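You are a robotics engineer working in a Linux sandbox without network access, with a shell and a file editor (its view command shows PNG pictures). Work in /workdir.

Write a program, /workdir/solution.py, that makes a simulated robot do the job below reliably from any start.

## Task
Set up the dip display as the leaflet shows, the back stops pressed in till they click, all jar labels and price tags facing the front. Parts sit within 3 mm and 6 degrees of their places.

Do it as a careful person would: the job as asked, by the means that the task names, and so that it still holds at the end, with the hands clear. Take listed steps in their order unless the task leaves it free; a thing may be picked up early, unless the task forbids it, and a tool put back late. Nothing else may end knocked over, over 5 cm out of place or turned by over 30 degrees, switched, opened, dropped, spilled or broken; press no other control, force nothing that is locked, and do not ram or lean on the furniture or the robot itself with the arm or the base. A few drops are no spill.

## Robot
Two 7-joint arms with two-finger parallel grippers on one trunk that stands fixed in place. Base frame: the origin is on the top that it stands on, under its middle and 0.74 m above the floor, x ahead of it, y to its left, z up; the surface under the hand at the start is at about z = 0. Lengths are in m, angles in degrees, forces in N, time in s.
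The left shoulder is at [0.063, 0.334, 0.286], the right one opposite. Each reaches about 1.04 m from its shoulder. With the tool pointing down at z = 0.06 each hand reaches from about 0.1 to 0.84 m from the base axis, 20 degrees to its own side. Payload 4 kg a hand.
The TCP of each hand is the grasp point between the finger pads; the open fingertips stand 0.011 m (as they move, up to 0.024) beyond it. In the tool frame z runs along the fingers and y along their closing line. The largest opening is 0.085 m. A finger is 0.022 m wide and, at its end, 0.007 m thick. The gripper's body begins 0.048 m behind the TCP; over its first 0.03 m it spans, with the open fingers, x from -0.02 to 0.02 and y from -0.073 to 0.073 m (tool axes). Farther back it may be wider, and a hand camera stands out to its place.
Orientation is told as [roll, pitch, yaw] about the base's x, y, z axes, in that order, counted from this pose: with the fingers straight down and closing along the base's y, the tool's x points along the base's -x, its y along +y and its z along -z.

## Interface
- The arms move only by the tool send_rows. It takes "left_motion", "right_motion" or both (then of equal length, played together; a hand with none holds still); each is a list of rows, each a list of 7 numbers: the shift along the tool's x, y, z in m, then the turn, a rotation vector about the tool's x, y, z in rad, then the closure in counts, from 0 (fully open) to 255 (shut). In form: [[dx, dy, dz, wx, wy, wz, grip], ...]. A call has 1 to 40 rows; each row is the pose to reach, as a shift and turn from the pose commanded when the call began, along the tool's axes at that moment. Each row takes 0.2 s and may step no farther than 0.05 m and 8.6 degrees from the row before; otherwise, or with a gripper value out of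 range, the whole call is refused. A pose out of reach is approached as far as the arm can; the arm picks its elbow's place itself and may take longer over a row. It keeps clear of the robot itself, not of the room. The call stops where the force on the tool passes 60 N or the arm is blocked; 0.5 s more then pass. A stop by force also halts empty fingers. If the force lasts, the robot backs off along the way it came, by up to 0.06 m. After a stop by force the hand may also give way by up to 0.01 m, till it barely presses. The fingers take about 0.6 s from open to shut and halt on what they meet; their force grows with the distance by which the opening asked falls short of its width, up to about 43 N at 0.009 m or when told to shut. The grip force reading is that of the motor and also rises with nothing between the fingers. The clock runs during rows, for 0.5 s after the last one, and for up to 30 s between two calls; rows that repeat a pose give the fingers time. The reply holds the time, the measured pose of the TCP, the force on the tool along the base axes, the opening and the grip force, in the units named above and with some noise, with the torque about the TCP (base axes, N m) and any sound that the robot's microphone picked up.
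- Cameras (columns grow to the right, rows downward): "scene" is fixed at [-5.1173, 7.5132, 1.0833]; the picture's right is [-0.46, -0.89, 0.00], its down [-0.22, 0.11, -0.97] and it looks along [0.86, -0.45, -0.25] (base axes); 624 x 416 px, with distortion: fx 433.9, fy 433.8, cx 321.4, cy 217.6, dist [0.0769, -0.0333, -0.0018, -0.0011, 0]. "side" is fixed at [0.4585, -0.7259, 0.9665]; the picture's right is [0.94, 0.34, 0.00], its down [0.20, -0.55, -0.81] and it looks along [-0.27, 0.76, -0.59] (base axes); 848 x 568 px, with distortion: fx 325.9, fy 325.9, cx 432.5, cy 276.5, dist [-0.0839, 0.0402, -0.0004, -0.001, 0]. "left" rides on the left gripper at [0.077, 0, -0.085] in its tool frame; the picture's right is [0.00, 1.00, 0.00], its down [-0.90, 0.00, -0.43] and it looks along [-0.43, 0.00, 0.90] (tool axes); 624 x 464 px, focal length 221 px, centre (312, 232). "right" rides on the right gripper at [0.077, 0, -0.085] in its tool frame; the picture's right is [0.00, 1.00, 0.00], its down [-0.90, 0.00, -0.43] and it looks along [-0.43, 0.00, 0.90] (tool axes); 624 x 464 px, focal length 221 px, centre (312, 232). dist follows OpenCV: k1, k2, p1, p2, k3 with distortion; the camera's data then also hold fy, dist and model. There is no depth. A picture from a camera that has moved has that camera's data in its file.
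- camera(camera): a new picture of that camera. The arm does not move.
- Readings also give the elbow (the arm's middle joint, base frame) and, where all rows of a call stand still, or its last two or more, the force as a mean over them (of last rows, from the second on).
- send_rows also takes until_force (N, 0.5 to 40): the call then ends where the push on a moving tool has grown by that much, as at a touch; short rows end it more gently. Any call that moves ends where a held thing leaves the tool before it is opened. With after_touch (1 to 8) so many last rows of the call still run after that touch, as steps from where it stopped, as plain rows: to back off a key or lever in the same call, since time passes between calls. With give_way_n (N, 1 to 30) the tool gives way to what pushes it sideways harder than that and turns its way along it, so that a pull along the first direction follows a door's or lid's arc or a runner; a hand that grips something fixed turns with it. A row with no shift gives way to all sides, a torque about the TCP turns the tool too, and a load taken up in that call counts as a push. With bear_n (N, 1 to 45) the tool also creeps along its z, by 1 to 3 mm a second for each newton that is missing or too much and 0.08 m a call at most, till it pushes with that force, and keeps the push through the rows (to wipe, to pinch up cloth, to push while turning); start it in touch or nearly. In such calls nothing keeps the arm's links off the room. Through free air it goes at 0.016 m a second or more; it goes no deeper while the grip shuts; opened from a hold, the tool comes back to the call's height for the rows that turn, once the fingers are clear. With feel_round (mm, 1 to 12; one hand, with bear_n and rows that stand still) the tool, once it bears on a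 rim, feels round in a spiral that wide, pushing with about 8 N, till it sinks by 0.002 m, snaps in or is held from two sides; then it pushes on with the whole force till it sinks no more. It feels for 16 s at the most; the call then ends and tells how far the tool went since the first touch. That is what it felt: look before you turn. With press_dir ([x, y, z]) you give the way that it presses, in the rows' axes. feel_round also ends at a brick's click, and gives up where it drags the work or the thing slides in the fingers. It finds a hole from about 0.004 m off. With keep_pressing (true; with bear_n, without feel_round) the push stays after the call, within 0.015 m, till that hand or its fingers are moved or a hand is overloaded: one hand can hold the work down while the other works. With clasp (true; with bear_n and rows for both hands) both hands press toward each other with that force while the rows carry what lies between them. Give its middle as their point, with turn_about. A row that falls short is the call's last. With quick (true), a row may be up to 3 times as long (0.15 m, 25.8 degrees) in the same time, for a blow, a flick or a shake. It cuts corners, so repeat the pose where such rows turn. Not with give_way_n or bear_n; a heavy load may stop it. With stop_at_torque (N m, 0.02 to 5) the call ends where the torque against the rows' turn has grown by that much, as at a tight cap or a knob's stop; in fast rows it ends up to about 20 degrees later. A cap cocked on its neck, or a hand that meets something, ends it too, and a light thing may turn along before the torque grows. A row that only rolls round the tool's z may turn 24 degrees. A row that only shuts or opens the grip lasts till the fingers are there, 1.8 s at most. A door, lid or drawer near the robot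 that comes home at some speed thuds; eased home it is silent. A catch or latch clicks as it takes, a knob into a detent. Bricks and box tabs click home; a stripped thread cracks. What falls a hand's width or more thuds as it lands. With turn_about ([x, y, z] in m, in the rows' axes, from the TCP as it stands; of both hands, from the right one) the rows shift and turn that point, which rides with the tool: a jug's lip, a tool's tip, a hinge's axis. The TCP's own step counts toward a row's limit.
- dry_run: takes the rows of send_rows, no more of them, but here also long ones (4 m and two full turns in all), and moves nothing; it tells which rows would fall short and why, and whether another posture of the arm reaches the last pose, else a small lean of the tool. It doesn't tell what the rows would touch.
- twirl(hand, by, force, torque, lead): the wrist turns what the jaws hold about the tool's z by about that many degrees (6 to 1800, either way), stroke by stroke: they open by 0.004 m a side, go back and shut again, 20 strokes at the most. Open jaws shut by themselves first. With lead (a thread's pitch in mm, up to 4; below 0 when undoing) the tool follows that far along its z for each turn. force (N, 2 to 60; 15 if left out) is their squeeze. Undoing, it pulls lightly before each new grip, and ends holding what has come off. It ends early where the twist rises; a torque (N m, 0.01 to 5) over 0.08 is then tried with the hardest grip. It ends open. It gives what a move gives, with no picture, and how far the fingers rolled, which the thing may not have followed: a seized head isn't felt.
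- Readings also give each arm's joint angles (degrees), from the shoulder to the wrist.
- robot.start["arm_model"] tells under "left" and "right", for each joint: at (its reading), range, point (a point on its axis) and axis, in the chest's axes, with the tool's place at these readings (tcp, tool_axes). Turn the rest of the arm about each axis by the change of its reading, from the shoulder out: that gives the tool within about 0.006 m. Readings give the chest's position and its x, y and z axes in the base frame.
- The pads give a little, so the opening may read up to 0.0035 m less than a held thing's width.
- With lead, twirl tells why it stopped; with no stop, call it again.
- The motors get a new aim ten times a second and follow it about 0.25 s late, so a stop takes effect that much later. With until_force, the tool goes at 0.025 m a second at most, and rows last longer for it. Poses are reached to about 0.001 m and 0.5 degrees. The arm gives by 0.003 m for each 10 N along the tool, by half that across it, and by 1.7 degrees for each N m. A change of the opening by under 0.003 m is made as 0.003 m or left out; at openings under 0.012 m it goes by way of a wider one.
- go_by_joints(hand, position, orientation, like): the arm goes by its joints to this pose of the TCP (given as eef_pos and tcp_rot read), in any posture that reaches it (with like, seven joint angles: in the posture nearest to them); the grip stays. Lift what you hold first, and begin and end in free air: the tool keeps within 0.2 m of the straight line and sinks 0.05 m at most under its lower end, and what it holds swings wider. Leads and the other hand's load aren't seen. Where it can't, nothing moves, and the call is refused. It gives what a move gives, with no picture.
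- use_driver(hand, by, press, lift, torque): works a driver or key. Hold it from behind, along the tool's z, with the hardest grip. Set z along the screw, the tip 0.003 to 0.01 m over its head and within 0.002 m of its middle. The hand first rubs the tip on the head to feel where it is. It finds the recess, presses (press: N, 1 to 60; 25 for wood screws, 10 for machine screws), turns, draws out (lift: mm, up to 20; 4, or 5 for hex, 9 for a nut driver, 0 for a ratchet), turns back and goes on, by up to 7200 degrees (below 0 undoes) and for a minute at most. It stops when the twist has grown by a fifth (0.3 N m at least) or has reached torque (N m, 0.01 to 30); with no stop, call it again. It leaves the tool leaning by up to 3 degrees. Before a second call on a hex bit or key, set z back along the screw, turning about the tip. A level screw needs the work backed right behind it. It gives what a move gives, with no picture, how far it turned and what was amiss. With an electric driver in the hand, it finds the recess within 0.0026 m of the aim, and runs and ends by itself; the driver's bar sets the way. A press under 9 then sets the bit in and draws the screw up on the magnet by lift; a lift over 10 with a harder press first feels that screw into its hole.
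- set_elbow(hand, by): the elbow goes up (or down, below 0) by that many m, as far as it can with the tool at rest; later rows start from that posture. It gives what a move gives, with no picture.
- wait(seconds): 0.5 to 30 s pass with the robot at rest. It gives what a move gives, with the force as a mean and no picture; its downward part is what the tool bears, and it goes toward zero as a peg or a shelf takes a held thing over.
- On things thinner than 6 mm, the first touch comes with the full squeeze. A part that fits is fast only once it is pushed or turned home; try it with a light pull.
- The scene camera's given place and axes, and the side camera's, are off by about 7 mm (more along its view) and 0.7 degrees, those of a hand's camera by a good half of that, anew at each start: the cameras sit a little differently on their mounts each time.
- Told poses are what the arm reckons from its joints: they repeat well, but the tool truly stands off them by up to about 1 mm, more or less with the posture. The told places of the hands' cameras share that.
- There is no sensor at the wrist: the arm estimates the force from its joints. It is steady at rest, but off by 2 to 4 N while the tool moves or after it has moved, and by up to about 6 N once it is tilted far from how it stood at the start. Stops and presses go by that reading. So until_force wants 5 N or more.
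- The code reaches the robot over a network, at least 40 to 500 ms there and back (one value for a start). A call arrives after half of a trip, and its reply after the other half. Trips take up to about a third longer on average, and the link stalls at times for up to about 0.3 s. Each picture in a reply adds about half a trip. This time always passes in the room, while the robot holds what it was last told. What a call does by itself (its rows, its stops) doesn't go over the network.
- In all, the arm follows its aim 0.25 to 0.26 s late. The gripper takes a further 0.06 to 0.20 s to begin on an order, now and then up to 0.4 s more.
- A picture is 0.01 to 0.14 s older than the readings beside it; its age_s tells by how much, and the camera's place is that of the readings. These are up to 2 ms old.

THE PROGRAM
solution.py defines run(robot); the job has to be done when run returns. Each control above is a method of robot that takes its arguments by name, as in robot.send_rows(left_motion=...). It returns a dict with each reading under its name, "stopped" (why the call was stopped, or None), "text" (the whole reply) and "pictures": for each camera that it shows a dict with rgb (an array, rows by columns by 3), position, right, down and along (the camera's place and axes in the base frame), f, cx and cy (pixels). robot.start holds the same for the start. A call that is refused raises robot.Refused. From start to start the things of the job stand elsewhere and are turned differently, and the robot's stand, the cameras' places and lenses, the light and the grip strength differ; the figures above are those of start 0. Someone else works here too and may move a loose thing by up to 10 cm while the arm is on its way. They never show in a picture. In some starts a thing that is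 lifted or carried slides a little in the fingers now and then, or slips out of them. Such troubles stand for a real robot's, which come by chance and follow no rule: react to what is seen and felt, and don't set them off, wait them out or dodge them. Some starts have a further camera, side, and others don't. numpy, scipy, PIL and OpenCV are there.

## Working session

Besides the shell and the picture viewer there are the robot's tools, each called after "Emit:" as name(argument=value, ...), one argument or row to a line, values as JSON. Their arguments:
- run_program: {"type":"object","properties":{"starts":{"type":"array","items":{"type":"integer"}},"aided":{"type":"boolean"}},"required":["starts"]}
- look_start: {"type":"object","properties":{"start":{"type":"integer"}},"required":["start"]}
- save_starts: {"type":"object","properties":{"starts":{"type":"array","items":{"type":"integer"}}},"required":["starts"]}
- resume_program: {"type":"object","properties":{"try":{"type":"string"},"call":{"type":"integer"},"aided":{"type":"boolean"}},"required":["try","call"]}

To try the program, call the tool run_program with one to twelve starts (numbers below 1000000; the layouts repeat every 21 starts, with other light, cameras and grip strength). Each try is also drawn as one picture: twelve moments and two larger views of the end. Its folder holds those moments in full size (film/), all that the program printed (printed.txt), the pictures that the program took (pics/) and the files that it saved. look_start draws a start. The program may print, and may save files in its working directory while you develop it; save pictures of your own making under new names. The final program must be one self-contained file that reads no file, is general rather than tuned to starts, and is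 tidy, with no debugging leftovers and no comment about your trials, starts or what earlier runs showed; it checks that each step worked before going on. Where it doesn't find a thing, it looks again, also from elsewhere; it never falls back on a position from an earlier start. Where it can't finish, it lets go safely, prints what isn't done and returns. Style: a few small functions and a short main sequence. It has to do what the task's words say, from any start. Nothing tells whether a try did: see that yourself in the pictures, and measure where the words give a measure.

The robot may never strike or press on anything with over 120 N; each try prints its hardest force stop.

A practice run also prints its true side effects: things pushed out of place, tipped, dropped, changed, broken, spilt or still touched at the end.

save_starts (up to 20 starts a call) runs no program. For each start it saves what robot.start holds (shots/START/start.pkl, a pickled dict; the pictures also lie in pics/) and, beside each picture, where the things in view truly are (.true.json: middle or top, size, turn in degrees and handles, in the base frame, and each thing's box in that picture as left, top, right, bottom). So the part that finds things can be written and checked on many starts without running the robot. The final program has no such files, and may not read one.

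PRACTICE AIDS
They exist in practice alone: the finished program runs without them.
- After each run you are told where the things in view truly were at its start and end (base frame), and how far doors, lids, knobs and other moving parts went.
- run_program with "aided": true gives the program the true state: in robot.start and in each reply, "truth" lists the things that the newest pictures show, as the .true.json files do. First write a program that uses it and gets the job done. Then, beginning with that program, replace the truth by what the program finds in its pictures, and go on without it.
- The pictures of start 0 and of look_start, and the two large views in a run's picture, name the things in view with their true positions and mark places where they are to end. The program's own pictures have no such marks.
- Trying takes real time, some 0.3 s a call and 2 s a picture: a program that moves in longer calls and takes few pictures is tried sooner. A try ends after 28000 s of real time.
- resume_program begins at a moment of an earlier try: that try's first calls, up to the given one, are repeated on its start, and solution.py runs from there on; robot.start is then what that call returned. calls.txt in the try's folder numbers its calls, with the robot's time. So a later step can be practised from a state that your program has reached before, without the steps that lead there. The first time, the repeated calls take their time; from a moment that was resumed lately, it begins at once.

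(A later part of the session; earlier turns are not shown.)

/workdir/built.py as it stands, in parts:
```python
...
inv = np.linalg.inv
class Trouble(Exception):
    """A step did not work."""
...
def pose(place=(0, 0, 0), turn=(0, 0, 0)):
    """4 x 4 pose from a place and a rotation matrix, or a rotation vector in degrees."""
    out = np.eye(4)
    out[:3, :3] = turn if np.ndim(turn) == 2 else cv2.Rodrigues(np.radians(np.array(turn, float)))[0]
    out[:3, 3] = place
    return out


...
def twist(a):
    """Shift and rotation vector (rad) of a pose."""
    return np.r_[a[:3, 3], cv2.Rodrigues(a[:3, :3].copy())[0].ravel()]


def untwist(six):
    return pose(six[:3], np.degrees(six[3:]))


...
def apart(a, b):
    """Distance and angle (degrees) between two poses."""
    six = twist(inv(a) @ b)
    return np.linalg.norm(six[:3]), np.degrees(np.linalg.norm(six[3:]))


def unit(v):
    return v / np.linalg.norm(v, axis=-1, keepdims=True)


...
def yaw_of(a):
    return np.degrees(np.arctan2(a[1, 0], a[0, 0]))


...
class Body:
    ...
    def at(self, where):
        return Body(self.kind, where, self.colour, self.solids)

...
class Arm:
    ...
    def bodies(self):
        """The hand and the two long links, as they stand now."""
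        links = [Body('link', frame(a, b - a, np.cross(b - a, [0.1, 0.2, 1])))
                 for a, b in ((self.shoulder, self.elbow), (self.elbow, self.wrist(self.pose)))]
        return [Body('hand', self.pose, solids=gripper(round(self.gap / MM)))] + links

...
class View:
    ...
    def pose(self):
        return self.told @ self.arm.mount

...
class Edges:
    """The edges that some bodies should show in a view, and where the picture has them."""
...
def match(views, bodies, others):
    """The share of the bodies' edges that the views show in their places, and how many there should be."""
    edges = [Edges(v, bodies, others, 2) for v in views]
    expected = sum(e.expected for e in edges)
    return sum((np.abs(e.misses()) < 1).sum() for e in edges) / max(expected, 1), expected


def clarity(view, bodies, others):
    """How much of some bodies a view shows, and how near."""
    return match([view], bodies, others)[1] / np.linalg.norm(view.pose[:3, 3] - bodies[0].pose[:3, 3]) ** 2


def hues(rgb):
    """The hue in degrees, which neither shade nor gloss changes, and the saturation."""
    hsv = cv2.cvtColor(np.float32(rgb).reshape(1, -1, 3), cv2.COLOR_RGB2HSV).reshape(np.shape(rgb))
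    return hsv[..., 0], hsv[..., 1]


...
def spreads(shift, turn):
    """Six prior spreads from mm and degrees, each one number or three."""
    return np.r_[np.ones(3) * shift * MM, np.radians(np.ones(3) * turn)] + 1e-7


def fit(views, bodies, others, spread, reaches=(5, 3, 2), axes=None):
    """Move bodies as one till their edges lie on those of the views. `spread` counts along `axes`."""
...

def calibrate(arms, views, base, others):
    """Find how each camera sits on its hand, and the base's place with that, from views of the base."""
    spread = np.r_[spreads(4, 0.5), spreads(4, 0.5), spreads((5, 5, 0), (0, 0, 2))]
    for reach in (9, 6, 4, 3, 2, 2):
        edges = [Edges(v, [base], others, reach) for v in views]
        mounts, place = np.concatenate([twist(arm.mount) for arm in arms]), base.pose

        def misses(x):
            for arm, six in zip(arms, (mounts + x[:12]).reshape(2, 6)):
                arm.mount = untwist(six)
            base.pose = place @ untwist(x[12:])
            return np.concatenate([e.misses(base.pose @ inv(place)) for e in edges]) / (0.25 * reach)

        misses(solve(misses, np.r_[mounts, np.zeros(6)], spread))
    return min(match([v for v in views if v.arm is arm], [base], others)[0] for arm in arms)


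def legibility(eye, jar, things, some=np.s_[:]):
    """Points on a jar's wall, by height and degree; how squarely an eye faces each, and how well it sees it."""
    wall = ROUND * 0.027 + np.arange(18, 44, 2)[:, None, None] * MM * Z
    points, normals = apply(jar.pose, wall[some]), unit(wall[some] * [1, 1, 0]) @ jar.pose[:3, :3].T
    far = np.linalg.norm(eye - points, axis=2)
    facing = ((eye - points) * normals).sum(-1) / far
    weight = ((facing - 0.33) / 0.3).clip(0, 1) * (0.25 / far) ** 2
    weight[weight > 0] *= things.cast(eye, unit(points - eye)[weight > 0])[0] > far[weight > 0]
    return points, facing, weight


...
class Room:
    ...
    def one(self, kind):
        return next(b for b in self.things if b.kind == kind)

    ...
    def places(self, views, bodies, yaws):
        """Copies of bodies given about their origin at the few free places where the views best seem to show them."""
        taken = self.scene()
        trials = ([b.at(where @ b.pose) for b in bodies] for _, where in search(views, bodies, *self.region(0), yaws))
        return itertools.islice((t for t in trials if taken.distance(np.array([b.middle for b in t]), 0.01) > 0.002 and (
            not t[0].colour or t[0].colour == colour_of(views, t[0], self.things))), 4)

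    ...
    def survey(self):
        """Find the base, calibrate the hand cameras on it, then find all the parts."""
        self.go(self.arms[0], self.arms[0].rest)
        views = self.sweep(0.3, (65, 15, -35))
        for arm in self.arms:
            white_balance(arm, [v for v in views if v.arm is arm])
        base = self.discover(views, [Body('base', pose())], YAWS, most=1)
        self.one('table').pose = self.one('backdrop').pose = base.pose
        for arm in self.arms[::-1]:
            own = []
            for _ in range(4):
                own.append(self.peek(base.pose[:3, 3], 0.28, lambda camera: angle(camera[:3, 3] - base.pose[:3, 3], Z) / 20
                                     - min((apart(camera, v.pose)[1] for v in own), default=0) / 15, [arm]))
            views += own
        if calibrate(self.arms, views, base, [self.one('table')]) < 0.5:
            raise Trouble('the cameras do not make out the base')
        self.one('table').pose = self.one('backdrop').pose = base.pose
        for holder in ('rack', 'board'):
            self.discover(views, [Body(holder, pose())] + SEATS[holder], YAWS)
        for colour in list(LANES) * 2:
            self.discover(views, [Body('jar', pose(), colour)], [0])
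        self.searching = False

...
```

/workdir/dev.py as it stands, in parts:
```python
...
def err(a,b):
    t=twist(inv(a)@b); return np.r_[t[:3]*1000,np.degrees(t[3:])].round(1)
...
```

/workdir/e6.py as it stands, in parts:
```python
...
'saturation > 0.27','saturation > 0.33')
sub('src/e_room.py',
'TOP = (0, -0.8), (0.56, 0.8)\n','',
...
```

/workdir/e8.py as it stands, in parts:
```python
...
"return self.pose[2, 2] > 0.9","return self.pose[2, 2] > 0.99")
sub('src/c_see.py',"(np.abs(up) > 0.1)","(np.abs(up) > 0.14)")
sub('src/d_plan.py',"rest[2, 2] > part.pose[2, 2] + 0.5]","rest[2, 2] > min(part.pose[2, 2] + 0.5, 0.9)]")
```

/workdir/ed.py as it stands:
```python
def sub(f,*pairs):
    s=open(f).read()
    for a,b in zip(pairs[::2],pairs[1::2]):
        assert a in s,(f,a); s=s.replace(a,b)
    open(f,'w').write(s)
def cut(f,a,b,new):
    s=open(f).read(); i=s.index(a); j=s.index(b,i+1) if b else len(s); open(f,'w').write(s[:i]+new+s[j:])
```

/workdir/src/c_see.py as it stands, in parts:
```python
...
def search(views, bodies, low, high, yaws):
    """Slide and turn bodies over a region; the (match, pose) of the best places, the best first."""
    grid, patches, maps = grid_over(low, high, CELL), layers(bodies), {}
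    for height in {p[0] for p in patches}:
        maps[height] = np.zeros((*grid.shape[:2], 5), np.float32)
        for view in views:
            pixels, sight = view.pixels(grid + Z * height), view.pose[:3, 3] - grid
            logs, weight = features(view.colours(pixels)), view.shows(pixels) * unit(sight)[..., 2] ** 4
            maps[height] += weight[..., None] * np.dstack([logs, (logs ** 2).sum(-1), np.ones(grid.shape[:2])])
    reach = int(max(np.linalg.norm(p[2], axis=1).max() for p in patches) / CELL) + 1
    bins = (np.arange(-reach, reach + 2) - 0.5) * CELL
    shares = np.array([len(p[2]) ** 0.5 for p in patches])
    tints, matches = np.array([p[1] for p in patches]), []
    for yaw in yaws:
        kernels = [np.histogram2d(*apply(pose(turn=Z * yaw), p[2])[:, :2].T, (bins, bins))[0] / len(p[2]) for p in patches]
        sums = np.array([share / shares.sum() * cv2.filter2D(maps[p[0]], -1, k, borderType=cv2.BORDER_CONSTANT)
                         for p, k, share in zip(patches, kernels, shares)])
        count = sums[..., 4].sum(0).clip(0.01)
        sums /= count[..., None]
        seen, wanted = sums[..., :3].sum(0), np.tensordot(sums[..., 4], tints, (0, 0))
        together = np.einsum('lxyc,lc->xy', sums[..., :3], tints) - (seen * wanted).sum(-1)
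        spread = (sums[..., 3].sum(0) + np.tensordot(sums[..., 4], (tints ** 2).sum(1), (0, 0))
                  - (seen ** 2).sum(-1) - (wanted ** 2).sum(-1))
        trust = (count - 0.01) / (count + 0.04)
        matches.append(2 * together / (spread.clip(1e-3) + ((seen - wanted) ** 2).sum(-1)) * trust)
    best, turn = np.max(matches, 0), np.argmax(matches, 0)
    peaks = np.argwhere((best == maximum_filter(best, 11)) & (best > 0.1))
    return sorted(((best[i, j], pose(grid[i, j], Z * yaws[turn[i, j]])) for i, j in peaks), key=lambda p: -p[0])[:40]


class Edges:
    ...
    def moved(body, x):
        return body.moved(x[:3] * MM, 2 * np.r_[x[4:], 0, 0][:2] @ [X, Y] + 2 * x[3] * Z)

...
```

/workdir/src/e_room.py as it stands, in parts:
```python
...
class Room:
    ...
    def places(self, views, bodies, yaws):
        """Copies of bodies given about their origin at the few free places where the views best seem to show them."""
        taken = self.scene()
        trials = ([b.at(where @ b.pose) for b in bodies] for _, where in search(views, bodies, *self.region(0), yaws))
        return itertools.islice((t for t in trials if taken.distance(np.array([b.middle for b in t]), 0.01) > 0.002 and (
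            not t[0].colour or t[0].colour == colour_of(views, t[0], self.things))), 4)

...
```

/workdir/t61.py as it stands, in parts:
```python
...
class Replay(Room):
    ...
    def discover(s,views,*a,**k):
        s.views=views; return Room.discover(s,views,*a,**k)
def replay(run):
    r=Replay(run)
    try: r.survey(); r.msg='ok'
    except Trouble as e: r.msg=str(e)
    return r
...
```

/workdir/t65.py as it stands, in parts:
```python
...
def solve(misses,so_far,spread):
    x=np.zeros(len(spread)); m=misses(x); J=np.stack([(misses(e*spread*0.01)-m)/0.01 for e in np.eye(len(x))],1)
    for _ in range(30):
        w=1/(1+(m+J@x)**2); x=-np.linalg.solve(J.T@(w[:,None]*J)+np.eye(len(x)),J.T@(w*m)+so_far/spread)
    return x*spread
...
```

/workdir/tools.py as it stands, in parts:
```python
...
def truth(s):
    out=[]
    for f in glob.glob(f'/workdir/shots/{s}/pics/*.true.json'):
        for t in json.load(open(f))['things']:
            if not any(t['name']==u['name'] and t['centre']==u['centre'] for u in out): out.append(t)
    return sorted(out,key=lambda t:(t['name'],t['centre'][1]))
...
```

```bash
cd /workdir; cat > t66.py <<'EOF'
from t61 import *
np.set_printoptions(suppress=True,precision=2,linewidth=200)
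def until_base(run):
    r=Replay(run)
    r.discover=lambda views,b,*a,**k:(Replay.discover(r,views,b,*a,**k) if b[0].kind=='base' else (_ for _ in ()).throw(Trouble('x')))
    try: r.survey()
    except Trouble: pass
    return r
if __name__=='__main__':
  for run in sys.argv[1:]:
    r=until_base(run); views,base,arms,others=r.views[:14],r.one('base'),r.arms,[r.one('table')]
    for arm in arms:
        own=[v for v in views if v.arm is arm]; m0=match(own,[base],others)[0]; mount0=arm.mount
        b=base.at(base.pose); spread=np.r_[spreads(4,0.5),spreads((5,5,0),(0,0,2))]
        for reach in (6,4,3,2,2):
            edges=[Edges(v,[b],others,reach) for v in own]; mount,place=twist(arm.mount),b.pose
            def misses(x):
                arm.mount=untwist(mount+x[:6]); b.pose=place@untwist(x[6:])
                return np.concatenate([e.misses(b.pose@inv(place)) for e in edges])/(0.25*reach)
            misses(solve(misses,np.r_[mount,np.zeros(6)],spread))
        print(run,arm.name[0],round(m0,2),err(np.eye(4),mount0),'alone',round(match(own,[b],others)[0],2),err(np.eye(4),arm.mount),err(np.eye(4),b.pose)[[0,1,5]],flush=True)
EOF
export OMP_NUM_THREADS=1; (python t66.py 026_start78 026_start64 026_start70 027_start94 027_start86 024_start44 > o1.txt 2>&1 & sleep 3; python t66.py 028_start112 028_start100 028_start87 027_start89 027_start84 026_start73 > o2.txt 2>&1; wait); cat o1.txt o2.txt
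```

```text
026_start78 l 0.94 [ 2.  -5.2  6.2  0.1  0.1 -0.1] alone 0.94 [ 2.  -5.2  6.2  0.1  0.1 -0.1] [ 290.8 -199.1    0. ]
026_start78 r 0.93 [ 2.1 -1.2  1.9 -0.1 -0.2 -0.1] alone 0.93 [ 1.9 -1.2  1.8 -0.1 -0.1 -0. ] [ 290.7 -199.5    0. ]
026_start64 l 0.9 [ 0.8 -5.4  3.1 -0.4  0.1  0.2] alone 0.91 [ 1.2 -5.3  2.6 -0.4  0.1  0.2] [ 238.7 -249.9   -0.1]
026_start64 r 0.86 [-2.4  0.5 -0.2 -0.3  0.1  0. ] alone 0.87 [-2.3 -0.2  0.5 -0.3  0.1  0. ] [ 239.4 -249.8   -0. ]
026_start70 l 0.92 [-2.2 -1.5 -0.4  0.1 -0.3  0.5] alone 0.92 [-2.1 -1.8 -0.2  0.1 -0.4  0.4] [290.4 -99.3   0. ]
026_start70 r 0.92 [-0.4 -0.7 -2.6 -0.3 -0.4 -0.1] alone 0.92 [-1.2 -0.5 -3.1 -0.3 -0.2 -0.1] [ 290.  -100.1   -0. ]
027_start94 l 0.9 [-0.6 -3.   0.5  0.  -0.1 -0. ] alone 0.91 [-0.7 -2.9  0.8  0.1 -0.1 -0. ] [ 239.8 -248.4    0.1]
027_start94 r 0.84 [ 2.5  2.6 -3.3  0.1 -0.1 -0.5] alone 0.85 [ 0.4  2.6 -4.5  0.   0.2 -0.3] [ 239.2 -249.7    0. ]
027_start86 l 0.92 [ 1.1 -1.8 -6.7  0.   0.   0.1] alone 0.93 [ 0.8 -2.3 -6.2 -0.   0.1  0.1] [290.3 199.5  -0.1]
027_start86 r 0.85 [-2.5 -1.7  3.9 -0.2 -0.3  0.4] alone 0.89 [-3.5 -0.9  2.1 -0.2 -0.1  0.3] [289.  199.8   0. ]
024_start44 l 0.91 [-0.4 -2.4  0.5 -0.  -0.   0.3] alone 0.92 [-0.4 -2.4  0.4 -0.  -0.   0.3] [290.1 199.8  -0. ]
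024_start44 r 0.91 [ 1.4 -0.5  7.5  0.  -0.4  0. ] alone 0.91 [ 1.6 -0.5  7.7  0.1 -0.5  0. ] [290.3 200.   -0. ]
028_start112 l 0.88 [ 2.1 -1.9 -2.2  0.2 -0.2 -0.2] alone 0.91 [ 2.8 -1.1 -3.6  0.2 -0.3 -0.2] [ 290. -100.   -0.]
028_start112 r 0.81 [-1.   2.6 -2.3 -0.4  0.2 -0. ] alone 0.88 [ 0.9  1.4 -0.1 -0.4 -0.1 -0.1] [291.6 -99.2   0.2]
028_start100 l 0.9 [ 2.4 -4.1  0.1  0.  -0.4 -0.2] alone 0.91 [ 1.7 -4.1  0.1  0.  -0.3 -0.1] [239.5 249.1  -0.2]
028_start100 r 0.86 [-1.9 -0.4  0.5 -0.1 -0.3  0.1] alone 0.87 [-1.7 -0.3  0.5 -0.1 -0.4  0.1] [239.5 249.8  -0. ]
028_start87 l 0.87 [-1.  -5.7  5.7 -0.   0.3  0.1] alone 0.89 [-1.4 -6.7  6.7 -0.1  0.4  0.1] [290.8 199.8   0. ]
028_start87 r 0.86 [ 3.9  0.9  1.7  0.6 -0.5  0.5] alone 0.88 [ 3.4  1.4  0.6  0.6 -0.4  0.5] [289.6 199.9  -0. ]
027_start89 l 0.87 [ 3.   3.2  1.8  0.4 -0.1 -0.2] alone 0.89 [ 2.3  2.7  2.3  0.4 -0.  -0.2] [240.1 250.2   0. ]
027_start89 r 0.91 [-0.7 -3.9  0.4 -0.3 -0.  -0.1] alone 0.92 [-0.9 -3.7 -0.1 -0.3  0.  -0. ] [239.5 250.8  -0. ]
027_start84 l 0.89 [-0.2 -1.7  3.8 -0.3  0.1 -0.2] alone 0.9 [-0.4 -1.6  3.6 -0.3  0.1 -0.2] [289.6  99.6  -0.1]
027_start84 r 0.91 [-1.8 -3.7 -2.1 -0.3 -0.3 -0.1] alone 0.91 [-1.6 -3.6 -2.  -0.3 -0.3 -0.1] [289.8 100.2  -0.1]
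026_start73 l 0.93 [-1.6  0.8 -4.   0.9  0.1  0.1] alone 0.93 [-1.7  0.8 -3.9  0.9  0.1  0.1] [ 240.6 -250.1   -0. ]
026_start73 r 0.88 [-1.2  0.4 -3.6 -0.3 -0.1 -0.5] alone 0.88 [-1.7  0.5 -3.9 -0.4 -0.1 -0.5] [ 240.4 -250.5   -0.1]
```

```bash
cd /workdir; cp -r src src_bak5; grep -n "clarity" src/*.py; python - <<'EOF'
from ed import *
cut('src/c_see.py','def calibrate(','def legibility(','''def calibrate(arm, views, base, others):
    """Find how a camera sits on its hand, and the base's place with that, from its views of the base."""
    spread = np.r_[spreads(4, 0.5), spreads((5, 5, 0), (0, 0, 2))]
    for reach in (9, 6, 4, 3, 2, 2):
        edges, mount, place = [Edges(v, [base], others, reach) for v in views], twist(arm.mount), base.pose

        def misses(x):
            arm.mount, base.pose = untwist(mount + x[:6]), place @ untwist(x[6:])
            return np.concatenate([e.misses(base.pose @ inv(place)) for e in edges]) / (0.25 * reach)

        misses(solve(misses, np.r_[mount, np.zeros(6)], spread))
    if match(views, [base], others)[0] < 0.5:
        raise Trouble(f'the {arm.name} camera does not make out the base')


''')
cut('src/c_see.py','def clarity(','def hues(','''def clarity(view, bodies, others):
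    """How much of some bodies a view shows, how near and how steeply."""
    sight = view.pose[:3, 3] - bodies[0].pose[:3, 3]
    return match([view], bodies, others)[1] * unit(sight)[2] ** 4 / (sight @ sight)


''')
sub('src/e_room.py','''            views += own
        if calibrate(self.arms, views, base, [self.one('table')]) < 0.5:
            raise Trouble('the cameras do not make out the base')
''','''            views += own
            calibrate(arm, [v for v in views if v.arm is arm], base, [self.one('table')])
''')
EOF
cat > t67.py <<'EOF'
from t61 import *
import built
np.set_printoptions(suppress=True,precision=2,linewidth=200)
class R2(Replay):
    def discover(s,views,bodies,yaws,most=3):
        if bodies[0].kind!='base':
            out=[]
            for t in s.places(views,bodies,yaws):
                c=sorted(views,key=lambda v:-clarity(v,t,s.things))[:most]
                sh,n=fit(c,t,s.things,spreads((8,8,0),(0,0,4)),(7,4,2,2)); sc=sh*n/(n+20)
                if bodies[0].kind=='jar':
                    e=min((np.hypot(*(np.array(x['centre'])-t[0].middle)[:2]) for x in s.truth.values() if 'jar' in x['name'] and t[0].colour in x['name']),default=9)
                    out.append('%s%.2f'%('*' if e<0.005 else '',sc))
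                else: out.append('%.2f'%sc); break
            s.out.append(str(bodies[0])[0]+':'+','.join(out))
        return Replay.discover(s,views,bodies,yaws,most)
for run in sys.argv[1:]:
    r=R2(run); r.out=[]
    try: r.survey(); msg=''
    except Trouble as e: msg=e
    print(run,*r.out,msg,r.extra or '',flush=True)
EOF
export OMP_NUM_THREADS=1; ls -d runs/02[0-8]* | sed 's/runs\///' | awk -F_ '!s[$2]++' > all_runs.txt; wc -l all_runs.txt; (python t67.py $(awk 'NR%2' all_runs.txt) > o1.txt 2>&1 & sleep 3; python t67.py $(awk 'NR%2==0' all_runs.txt) > o2.txt 2>&1; wait); cat o1.txt o2.txt
```

```text
src/c_see.py:179:def clarity(view, bodies, others):
src/e_room.py:107:                clearest = sorted(views, key=lambda v: -clarity(v, trial, self.things))[:most]
20 all_runs.txt
020_start22 r:0.91 b:0.85 r:*0.76,*0.77,0.14,0.08 y:*0.77,0.13,*0.79,0.22 g:*0.82,*0.71 r:*0.77,0.14,0.08,0.14 y:0.19,*0.79,0.22,0.23 g:*0.71  
021_start45 r:0.93 b:0.86 r:*0.82,*0.56,0.11,0.15 y:*0.76,*0.80,0.09,0.09 g:*0.83,*0.72 r:*0.56,0.11,0.15,0.15 y:*0.80,0.09,0.09,0.24 g:*0.75  
024_start49 r:0.87 b:0.85 r:*0.69,*0.59,0.15,0.16 y:*0.65,*0.61,0.23,0.07 g:*0.68,*0.82 r:*0.59,0.15,0.16,0.08 y:*0.61,0.23,0.07,0.09 g:*0.82  
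026_start70 r:0.92 b:0.90 r:*0.75,*0.78,0.09,0.10 y:*0.72,*0.73,0.11,0.16 g:*0.87,*0.78 r:*0.78,0.09,0.10,0.09 y:*0.73,0.11,0.16,0.14 g:*0.78  
026_start75 r:0.55 b:0.52 r:0.60,0.56,0.11,0.13 y:0.49,0.19,0.11,0.06 g:0.60,0.39 r:0.56,0.11,0.13,0.07 y:0.19,0.11,0.06,0.13 cannot find the yellow jar 2
026_start78 r:0.93 b:0.86 r:*0.77,*0.62,0.15,0.12 y:*0.75,0.10,*0.86,0.19 g:*0.77,*0.84 r:*0.62,0.15,0.12,0.19 y:0.10,*0.86,0.19,0.20 g:*0.84  
027_start86 r:0.90 b:0.83 r:*0.86,*0.69,0.14,0.13 y:*0.71,*0.82,0.14,0.11 g:*0.85,*0.68 r:*0.69,0.14,0.13,0.09 y:*0.82,0.14,0.11,0.12 g:*0.68  
027_start91 r:0.89 b:0.88 r:*0.76,*0.65,0.15,0.07 y:*0.70,*0.70,0.20,0.12 g:*0.76,*0.85 r:*0.65,0.15,0.07,0.14 y:*0.70,0.20,0.12,0.28 g:*0.85  
027_start96 r:0.87 b:0.78 r:*0.72,*0.84,0.18,0.04 y:0.13,0.13,*0.61,0.21 g:*0.73,*0.84 r:*0.84,0.18,0.04,0.12 y:0.13,0.13,0.21,0.04 g:*0.82  2
028_start112 r:0.80 b:0.86 r:*0.73,*0.55,0.08,0.17 y:*0.68,*0.64,0.13,0.07 g:*0.60,*0.82 r:*0.55,0.08,0.17,0.08 y:*0.64,0.13,0.07,0.18 g:*0.82  
020_start26 r:0.89 b:0.86 r:*0.87,*0.86,0.22,0.07 y:*0.75,*0.59,0.08,0.12 g:*0.76,*0.72 r:*0.86,0.22,0.07,0.11 y:*0.62,0.08,0.12,0.12 g:*0.72  
024_start44 r:0.86 b:0.84 r:*0.82,*0.74,0.06,0.18 y:*0.65,*0.64,0.26,0.16 g:*0.82,*0.60 r:*0.74,0.06,0.18,0.13 y:*0.64,0.26,0.16,0.05 g:*0.60  
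026_start64 r:0.84 b:0.79 r:*0.67,*0.54,0.15,0.14 y:*0.79,*0.62,0.26,0.18 g:*0.67,*0.63 r:*0.54,0.15,0.14,0.04 y:*0.62,0.26,0.18,0.24 g:*0.63  
026_start73 r:0.87 b:0.80 r:*0.65,*0.73,0.26,0.06 y:*0.70,0.09,*0.76,0.00 g:*0.78,*0.73 r:*0.73,0.26,0.06,0.07 y:0.09,*0.76,0.00,0.07 g:*0.73  
026_start77 r:0.87 b:0.82 r:*0.75,*0.76,0.18,0.16 y:*0.70,*0.58,0.10,0.07 g:*0.81,*0.70 r:*0.76,0.18,0.16,0.06 y:*0.58,0.10,0.07,0.17 g:*0.70  
027_start84 r:0.86 b:0.88 r:*0.71,*0.72,0.10,0.29 y:*0.85,0.07,0.08,*0.54 g:*0.79,*0.79 r:*0.79,0.10,0.29,0.06 y:0.07,0.08,*0.54,0.03 g:*0.79  
027_start89 r:0.86 b:0.86 r:*0.87,*0.83,0.21,0.09 y:*0.64,*0.70,0.10,0.06 g:*0.59,*0.85 r:*0.83,0.21,0.09,0.05 y:*0.70,0.10,0.06,0.08 g:*0.60  
027_start94 r:0.75 b:0.84 r:*0.67,*0.74,0.17,0.05 y:*0.69,0.16,*0.59,0.17 g:*0.68,*0.83 r:*0.74,0.17,0.05,0.12 y:0.16,*0.59,0.17,0.01 g:*0.83  
028_start100 r:0.90 b:0.80 r:*0.78,*0.80,0.26,0.06 y:0.14,0.06,0.08,*0.55 g:*0.71,*0.81 r:*0.80,0.26,0.06,0.10 y:0.18,0.06,0.08,*0.60 g:*0.81  
028_start87 r:0.79 b:0.83 r:*0.81,*0.55,0.10,0.08 y:*0.55,*0.70,0.04,0.06 g:*0.77,*0.77 r:*0.55,0.10,0.08,0.14 y:*0.55,0.04,0.06,0.24 g:*0.77  
```

```bash
cd /workdir; export OMP_NUM_THREADS=1; python - <<'EOF'
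from t61 import *
np.set_printoptions(suppress=True,precision=2,linewidth=200)
r=replay('026_start75'); print([err(np.eye(4),a.mount) for a in r.arms],[(str(b),err(np.eye(4),b.pose)) for b in r.things if not b.holder])
print([(d['n'],d['who'],d['arm']) for d in r.L[:18]]); print([err(np.eye(4),d['mount']) for d in r.L[15:30:4]])
print([round(match([v],[r.one('base')],[r.one('table')])[0],2) for v in r.views[:14]])
print([(t['name'],t['centre']) for t in r.truth.values() if 'jar' in t['name']])
EOF
grep -v "^ *#" runs/026_start75/log.txt | head -30 | cut -c1-170
```

```text
[array([-1.5, -2.3, -2. , -0. , -0.1, -0.2]), array([-1.4,  2.7, -1.9,  0.3,  0.4,  0.5])] [('table', array([ 289.1, -200.8,   -0. ,   -0. ,   -0. ,    0. ])), ('backdrop', array([ 289.1, -200.8,   -0. ,   -0. ,   -0. ,    0. ])), ('base', array([ 289.1, -200.8,   -0. ,   -0. ,   -0. ,    0. ])), ('rack', array([221.3,  96.3,  -0. ,  -0. ,  -0. ,  23.9])), ('board', array([ 198.9, -543.1,    0. ,   -0. ,    0. ,    5.8])), ('red jar', array([ 327.7, -494. ,    0. ,   -0. ,    0. ,   -1.1])), ('yellow jar', array([ 330.9, -626.5,    0. ,    0. ,   -0. ,    0.6])), ('green jar', array([ 418.3, -482.4,    0. ,   -0. ,   -0. ,   -4.3])), ('red jar', array([ 435. , -608.8,    0. ,   -0. ,   -0. ,   -2.8]))]
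[(13, 'sweep', 'left'), (17, 'sweep', 'left'), (21, 'sweep', 'left'), (29, 'sweep', 'right'), (33, 'sweep', 'right'), (37, 'sweep', 'right'), (41, 'peek', 'right'), (46, 'peek', 'right'), (50, 'peek', 'right'), (55, 'peek', 'right'), (65, 'peek', 'left'), (70, 'peek', 'left'), (74, 'peek', 'left'), (78, 'peek', 'left'), (84, 'pick', 'left'), (97, 'put', 'left'), (117, 'press', 'left'), (130, 'pick', 'left')]
[array([-1.2, -2.2, -2.1, -0. , -0.2, -0.3]), array([-1.2, -2.2, -2.1, -0. , -0.2, -0.3]), array([ 1.8, -4. , -8.1,  0.1, -0.2,  0.1]), array([ 1.8, -4. , -8.1,  0.1, -0.2,  0.1])]
[np.float64(0.95), np.float64(0.93), np.float64(0.97), np.float64(0.29), np.float64(0.23), np.float64(0.14), np.float64(0.03), np.float64(0.02), np.float64(0.02), np.float64(0.02), np.float64(0.9), np.float64(0.88), np.float64(0.9), np.float64(0.89)]
[('red bean curd jar', [0.335, -0.495, 0.037]), ('red bean curd jar', [0.443, -0.611, 0.037]), ('yellow sesame dip jar', [0.339, -0.628, 0.037]), ('yellow sesame dip jar', [0.439, -0.377, 0.037]), ('green chive dip jar', [0.335, -0.41, 0.037]), ('green chive dip jar', [0.427, -0.483, 0.037])]
> survey #0 t=0 
 look #13 left (sweep) 
 look #17 left (sweep) 
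 look #21 left (sweep) 
 look #29 right (sweep) 
 look #33 right (sweep) 
 look #37 right (sweep) 
 = discover [] [base@[0. 0. 0.]/0] range(-48, 49, 6) -> base@[ 284.  -203.7   -0. ]/0 (1.6s)
 look #41 right (peek) 
 look #46 right (peek) 
 look #50 right (peek) 
 look #55 right (peek) 
 look #65 left (peek) 
 look #70 left (peek) 
 look #74 left (peek) 
 look #78 left (peek) 
 = calibrate [left right] [] base@[ 284.  -203.7   -0. ]/0 [table@[ 284.  -203.7   -0. ]/0] -> 0.908 (2.3s)
 = discover [] [rack@[0. 0. 0.]/0] range(-48, 49, 6) -> rack@[221.1  96.6  -0. ]/24 (2.5s)
 = discover [] [board@[0. 0. 0.]/0] range(-48, 49, 6) -> board@[ 204.1 -545.1    0. ]/6 (3.5s)
 = discover [] [red jar@[0. 0. 0.]/0] [0] -> red jar@[ 334.4 -494.6   -0. ]/0 (0.8s)
 = discover [] [yellow jar@[0. 0. 0.]/0] [0] -> yellow jar@[ 338.1 -627.8   -0. ]/-2 (0.8s)
 = discover [] [green jar@[0. 0. 0.]/0] [0] -> green jar@[ 334.3 -409.9   -0. ]/0 (1.0s)
 = discover [] [red jar@[0. 0. 0.]/0] [0] -> red jar@[ 442.4 -610.5   -0. ]/-2 (0.8s)
 = discover [] [yellow jar@[0. 0. 0.]/0] [0] -> yellow jar@[ 438.  -377.1    0. ]/-1 (0.8s)
 = discover [] [green jar@[0. 0. 0.]/0] [0] -> green jar@[ 425.7 -482.8   -0. ]/-3 (1.0s)
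> fill #78 t=113 divider@[   0. -102.    8.]/0
 = next_move divider@[250.4  30.9   8. ]/24 [ 289.1 -302.6    8. ]/0.0 -> 0.709 divider@[250.4  30.9   8. ]/24 left grasp(w4 [ 0.  0. 47.] lean0) [ 289.1 -302.6    8. ]/0
 = next_move divider@[235.8  63.8   8. ]/24 [ 289.1 -302.6    8. ]/0.0 -> 0.924 divider@[235.8  63.8   8. ]/24 left grasp(w4 [ 0.  0. 47.] lean0) [ 289.1 -302.6    8. ]/0
 = next_move divider@[221.1  96.6   8. ]/24 [ 289.1 -302.6    8. ]/0.0 -> 1.64 divider@[221.1  96.6   8. ]/24 left grasp(w4 [ 0.  0. 47.] lean0) [ 289.1 -302.6    8. ]/0.
 = next_move divider@[206.5 129.5   8. ]/24 [ 289.1 -302.6    8. ]/0.0 -> 1.95 divider@[206.5 129.5   8. ]/24 right grasp(w4 [ 3.  0. 46.] lean10) [ 289.1 -302.6    8. ]/
```

```bash
cd /workdir; python - <<'EOF'
from ed import *
cut('src/c_see.py','def calibrate(','def legibility(','''def calibrate(arm, views, base, others):
    """Find how a camera sits on its hand, and the base's place with that; the share of the base's edges that then fit."""
    def alone(view):
        trials = [base.moved(X * shift) for shift in (0, -0.009, 0.009)]  # its long edges are easily mixed up
        return max(trials, key=lambda t: fit([view], [t], others, spreads(8, (0.3, 0.3, 1)), (9, 5, 2))[0])

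    seen, spread = list(map(alone, views)), np.r_[spreads(4, 0.5), spreads((5, 5, 0), (0, 0, 2))]
    for reach in (9, 4, 2, 2):
        edges, mount, place = [Edges(v, [b], others, reach) for v, b in zip(views, seen)], twist(arm.mount), base.pose

        def misses(x):
            arm.mount, base.pose = untwist(mount + x[:6]), place @ untwist(x[6:])
            return np.concatenate([e.misses(base.pose @ inv(b.pose)) for e, b in zip(edges, seen)]) / (0.25 * reach)

        misses(solve(misses, np.r_[mount, np.zeros(6)], spread))
        seen = [base.at(base.pose)] * len(views)
    return match(views, [base], others)[0]


''')
sub('src/e_room.py','''            calibrate(arm, [v for v in views if v.arm is arm], base, [self.one('table')])
''','''            if calibrate(arm, [v for v in views if v.arm is arm], base, [self.one('table')]) < 0.6:
                raise Trouble(f'the {arm.name} camera does not make out the base')
''')
EOF
cat > t68.py <<'EOF'
# calibration under larger, random mount errors
from t66 import *
import time
rng=np.random.default_rng(int(sys.argv[1]))
for run in sys.argv[2:]:
    c=time.process_time(); r=until_base(run); M={a.name:a.mount for a in r.arms}; out=[]; c=time.process_time()-c
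    sh=[round(match([v for v in r.views[:14] if v.arm is a],[r.one('base')],[r.one('table')])[0],2) for a in r.arms]
    for k in range(2):
        E={n:untwist(rng.normal(size=6)*spreads(6,0.6)) for n in M}
        class R3(Replay):
            def next(s):
                v=Replay.next(s); v.told=v.told@M[v.arm.name]@inv(E[v.arm.name]); return v
            def discover(s,views,b,*a,**k):
                if b[0].kind!='base': raise Trouble('')
                return Replay.discover(s,views,b,*a,**k)
        q=R3(run)
        try: q.survey()
        except Trouble as e: out.append(str(e))
        for a in q.arms:
            d=apart(a.mount,E[a.name]); out.append('%.0f:%.1f/%.2f'%(apart(np.eye(4),E[a.name])[0]*1000,d[0]*1000,d[1]))
    print(run,'%.0fs'%c,*sh,*out,flush=True)
EOF
export OMP_NUM_THREADS=1; (python t68.py 1 $(awk 'NR%2' all_runs.txt) > o1.txt 2>&1 & sleep 3; python t68.py 2 $(awk 'NR%2==0' all_runs.txt) > o2.txt 2>&1; wait); cat o1.txt o2.txt
```

```text
020_start22 6s 0.9 0.91  6:0.0/0.00 5:0.0/0.00  5:0.0/0.00 5:0.0/0.01
021_start45 6s 0.94 0.87 the right camera does not make out the base 20:19.9/0.31 15:5.1/1.34  10:0.0/0.00 6:0.0/0.00
024_start49 6s 0.93 0.89  7:0.0/0.00 10:0.0/0.00  6:0.0/0.00 11:0.0/0.00
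026_start70 6s 0.92 0.91  7:0.0/0.00 5:0.0/0.00  8:0.0/0.00 6:0.0/0.00
026_start75 6s 0.91 0.91  9:0.0/0.00 8:0.0/0.00  11:0.0/0.00 4:0.0/0.00
026_start78 6s 0.94 0.93  20:0.0/0.01 10:0.0/0.00  3:0.0/0.00 9:0.2/0.09
027_start86 6s 0.93 0.68  4:0.0/0.00 9:0.0/0.00  15:0.0/0.00 6:0.0/0.00
027_start91 6s 0.91 0.92  4:0.0/0.00 12:0.0/0.00  6:0.0/0.00 10:0.0/0.00
027_start96 6s 0.92 0.88  17:0.0/0.00 13:0.0/0.00  9:0.0/0.00 5:0.0/0.00
028_start112 6s 0.91 0.55  4:0.0/0.00 5:0.0/0.00  8:0.0/0.00 9:0.0/0.00
020_start26 6s 0.9 0.79  4:0.0/0.00 5:0.0/0.00  6:0.0/0.00 7:0.0/0.00
024_start44 6s 0.92 0.91 the right camera does not make out the base 15:14.5/1.69 8:1.1/0.10  9:0.0/0.00 9:0.0/0.00
026_start64 6s 0.91 0.79  15:0.0/0.00 15:0.0/0.01  4:0.0/0.00 19:0.1/0.01
026_start73 6s 0.93 0.87  5:0.0/0.00 4:0.0/0.00  7:0.0/0.00 10:0.0/0.00
026_start77 6s 0.9 0.9  6:0.0/0.00 7:0.0/0.00  14:0.0/0.00 8:0.0/0.00
027_start84 6s 0.9 0.89  5:0.0/0.00 9:0.0/0.00  10:0.0/0.00 8:0.0/0.00
027_start89 6s 0.89 0.88  12:0.0/0.00 10:0.0/0.00  6:0.0/0.00 14:0.0/0.00
027_start94 6s 0.91 0.78  7:0.0/0.00 14:0.0/0.00  10:0.0/0.00 6:0.0/0.01
028_start100 6s 0.91 0.82  6:0.0/0.00 15:0.0/0.01  13:0.0/0.00 2:0.0/0.00
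028_start87 6s 0.89 0.7  12:0.0/0.00 12:0.3/0.03 the right camera does not make out the base 8:8.1/2.21 14:0.2/0.03
```

```bash
cd /workdir; python - <<'EOF'
from ed import *
sub('src/c_see.py','''        trials = [base.moved(X * shift) for shift in (0, -0.009, 0.009)]  # its long edges are easily mixed up
        return max(trials, key=lambda t: fit([view], [t], others, spreads(8, (0.3, 0.3, 1)), (9, 5, 2))[0])
''','''        places = search([view], [base.at(pose())], base.pose[:2, 3] - 0.2, base.pose[:2, 3] + 0.2, [yaw_of(base.pose)])
        trials = [base.at(where) for _, where in places[:1] + [(0, base.pose)]]
        return max(trials, key=lambda t: fit([view], [t], others, spreads(8, (0.3, 0.3, 1)), (7, 4, 2))[0])
''')
EOF
export OMP_NUM_THREADS=1; (python t68.py 1 $(awk 'NR%2' all_runs.txt) > o1.txt 2>&1 & sleep 3; python t68.py 2 $(awk 'NR%2==0' all_runs.txt) > o2.txt 2>&1; wait); cat o1.txt o2.txt
```

```text
020_start22 7s 0.9 0.91  6:0.0/0.00 5:0.0/0.00  5:0.0/0.00 5:0.0/0.01
021_start45 7s 0.94 0.87  20:0.0/0.00 15:0.0/0.00  10:0.0/0.00 6:0.0/0.00
024_start49 7s 0.93 0.89  7:0.0/0.00 10:0.0/0.00  6:0.0/0.00 11:0.0/0.00
026_start70 7s 0.92 0.91  7:0.0/0.00 5:0.0/0.00  8:0.0/0.00 6:0.0/0.00
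026_start75 8s 0.91 0.91  9:0.0/0.00 8:0.0/0.00  11:0.0/0.00 4:0.0/0.00
026_start78 8s 0.94 0.93  20:0.0/0.00 10:0.0/0.00  3:0.0/0.00 9:0.0/0.00
027_start86 8s 0.93 0.68  4:0.0/0.00 9:0.0/0.00  15:0.0/0.00 6:0.0/0.00
027_start91 8s 0.91 0.92  4:0.0/0.00 12:0.0/0.00  6:0.0/0.00 10:0.0/0.00
027_start96 8s 0.92 0.88  17:0.0/0.00 13:0.0/0.00  9:0.0/0.00 5:0.0/0.00
028_start112 8s 0.91 0.55  4:0.0/0.00 5:0.0/0.00  8:0.0/0.00 9:0.0/0.00
020_start26 7s 0.9 0.79  4:0.0/0.00 5:0.0/0.00  6:0.0/0.00 7:0.0/0.00
024_start44 7s 0.92 0.91  15:0.0/0.00 8:0.0/0.00  9:0.0/0.00 9:0.0/0.00
026_start64 7s 0.91 0.79  15:0.0/0.00 15:0.0/0.00  4:0.0/0.00 19:0.1/0.01
026_start73 7s 0.93 0.88  5:0.0/0.00 4:0.0/0.00  7:0.0/0.00 10:0.0/0.00
026_start77 8s 0.9 0.9  6:0.0/0.00 7:0.0/0.00  14:0.0/0.00 8:0.0/0.00
027_start84 8s 0.9 0.89  5:0.0/0.00 9:0.0/0.00  10:0.0/0.00 8:0.0/0.00
027_start89 8s 0.89 0.88  12:0.0/0.00 10:0.0/0.00  6:0.0/0.00 14:0.0/0.00
027_start94 8s 0.91 0.78  7:0.0/0.00 14:0.0/0.01  10:0.0/0.00 6:0.0/0.00
028_start100 8s 0.91 0.82  6:0.0/0.00 15:0.0/0.00  13:0.0/0.00 2:0.0/0.00
028_start87 8s 0.89 0.69  12:0.0/0.01 12:0.0/0.00  8:0.0/0.01 14:0.0/0.00
```

```bash
cd /workdir; export OMP_NUM_THREADS=1; sed -i 's/view.shows(pixels) \* unit(sight)\[..., 2\] \*\* 4/view.shows(pixels) * unit(sight)[..., 2] ** 10/' src/c_see.py; sed -i "s/colour_of(views, t\[0\], self.things))), 4)/colour_of(views, t[0], self.things))), 6)/" src/e_room.py; (python t67.py $(awk 'NR%2' all_runs.txt) > o1.txt 2>&1 & sleep 3; python t67.py $(awk 'NR%2==0' all_runs.txt) > o2.txt 2>&1; wait); cat o1.txt o2.txt | awk '{print $1,$2,$3,$4,$5,$6,$10,$11,$12,$13,$14}'
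```

```text
020_start22 r:0.91 b:0.85 r:*0.76,*0.77,0.20,0.11,0.10,0.12 y:*0.79,*0.77,0.19,0.21,0.05,0.20 g:*0.81,*0.70     
021_start45 r:0.93 b:0.86 r:*0.82,*0.58,0.11,0.25,0.11,0.19 y:*0.77,*0.79,0.10,0.25,0.01,0.08 g:*0.84,*0.72     
024_start49 r:0.87 b:0.85 r:*0.68,*0.59,0.15 y:*0.65,*0.61,0.23,0.16,0.19,0.27 g:*0.69,*0.82     
026_start70 r:0.92 b:0.90 r:*0.79,*0.75,0.09,0.14 y:*0.76,*0.74,0.09,0.08,0.14,0.12 g:*0.75,*0.87     
026_start75 r:0.83 b:0.81 r:*0.74,*0.82,0.15,0.10,0.15,0.08 y:*0.87,*0.71,0.07,0.25,0.08,0.16 g:*0.73,*0.83     
026_start78 r:0.93 b:0.86 r:*0.77,*0.62,0.10,0.17,0.17,0.21 y:*0.76,*0.85,0.15,0.23,0.20,0.15 g:*0.77,*0.84     
027_start86 r:0.90 b:0.83 r:*0.85,*0.70,0.14,0.18,0.18,0.16 y:*0.70,*0.83,0.20,0.16,0.16,0.07 g:*0.84,*0.69     
027_start91 r:0.89 b:0.88 r:*0.76,*0.64,0.16,0.15,0.11,0.17 y:*0.71,*0.71,0.20,0.17,0.08,0.29 g:*0.76,*0.86     
027_start96 r:0.87 b:0.77 r:*0.72,*0.82,0.10,0.12,0.12,0.09 y:*0.83,*0.61,0.03,0.22,0.11,0.20 g:*0.74,*0.82     
028_start112 r:0.80 b:0.86 r:*0.55,*0.74,0.07,0.14,0.13,0.09 y:*0.69,*0.63,0.18,0.11,0.16,0.15 g:*0.60,*0.81     
020_start26 r:0.89 b:0.86 r:*0.87,*0.86,0.19,0.23,0.14,0.09 y:*0.60,*0.75,0.09,0.12,0.13,0.13 g:*0.77,*0.73     
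024_start44 r:0.86 b:0.84 r:*0.82,*0.74,0.06,0.18,0.07,0.16 y:*0.65,*0.63,0.17,0.12,0.05,0.11 g:*0.82,*0.59     
026_start64 r:0.85 b:0.80 r:*0.68,*0.52,0.16,0.06,0.04,0.06 y:*0.78,*0.61,0.26,0.13,0.15,0.16 g:*0.68,*0.64     
026_start73 r:0.87 b:0.79 r:*0.64,*0.72,0.23,0.08,0.08,0.11 y:*0.75,*0.69,0.10,0.00,0.12,0.12 g:*0.76,*0.72     
026_start77 r:0.87 b:0.82 r:*0.75,*0.75,0.18,0.05,0.11,0.22 y:*0.58,*0.71,0.13,0.22,0.16,0.23 g:*0.81,*0.70     
027_start84 r:0.86 b:0.88 r:*0.70,*0.73,0.12,0.15,0.09 y:*0.85,*0.53,0.04,0.13,0.13,0.08 g:*0.80,*0.78     
027_start89 r:0.86 b:0.87 r:*0.87,*0.83,0.22,0.04 y:*0.64,*0.78,0.06,0.13,0.08,0.28 g:*0.58,*0.85     
027_start94 r:0.74 b:0.84 r:*0.67,*0.77,0.16,0.05,0.07,0.09 y:*0.61,*0.68,0.16,0.18,0.10,0.00 g:*0.66,*0.83     
028_start100 r:0.90 b:0.80 r:*0.78,*0.81,0.22,0.15,0.08 y:*0.55,*0.60,0.08,0.03,0.11,0.15 g:*0.72,*0.81     
028_start87 r:0.79 b:0.84 r:*0.82,*0.54,0.07,0.14,0.16,0.12 y:*0.55,*0.70,0.06,0.07,0.14,0.17 g:*0.77,*0.76     
```

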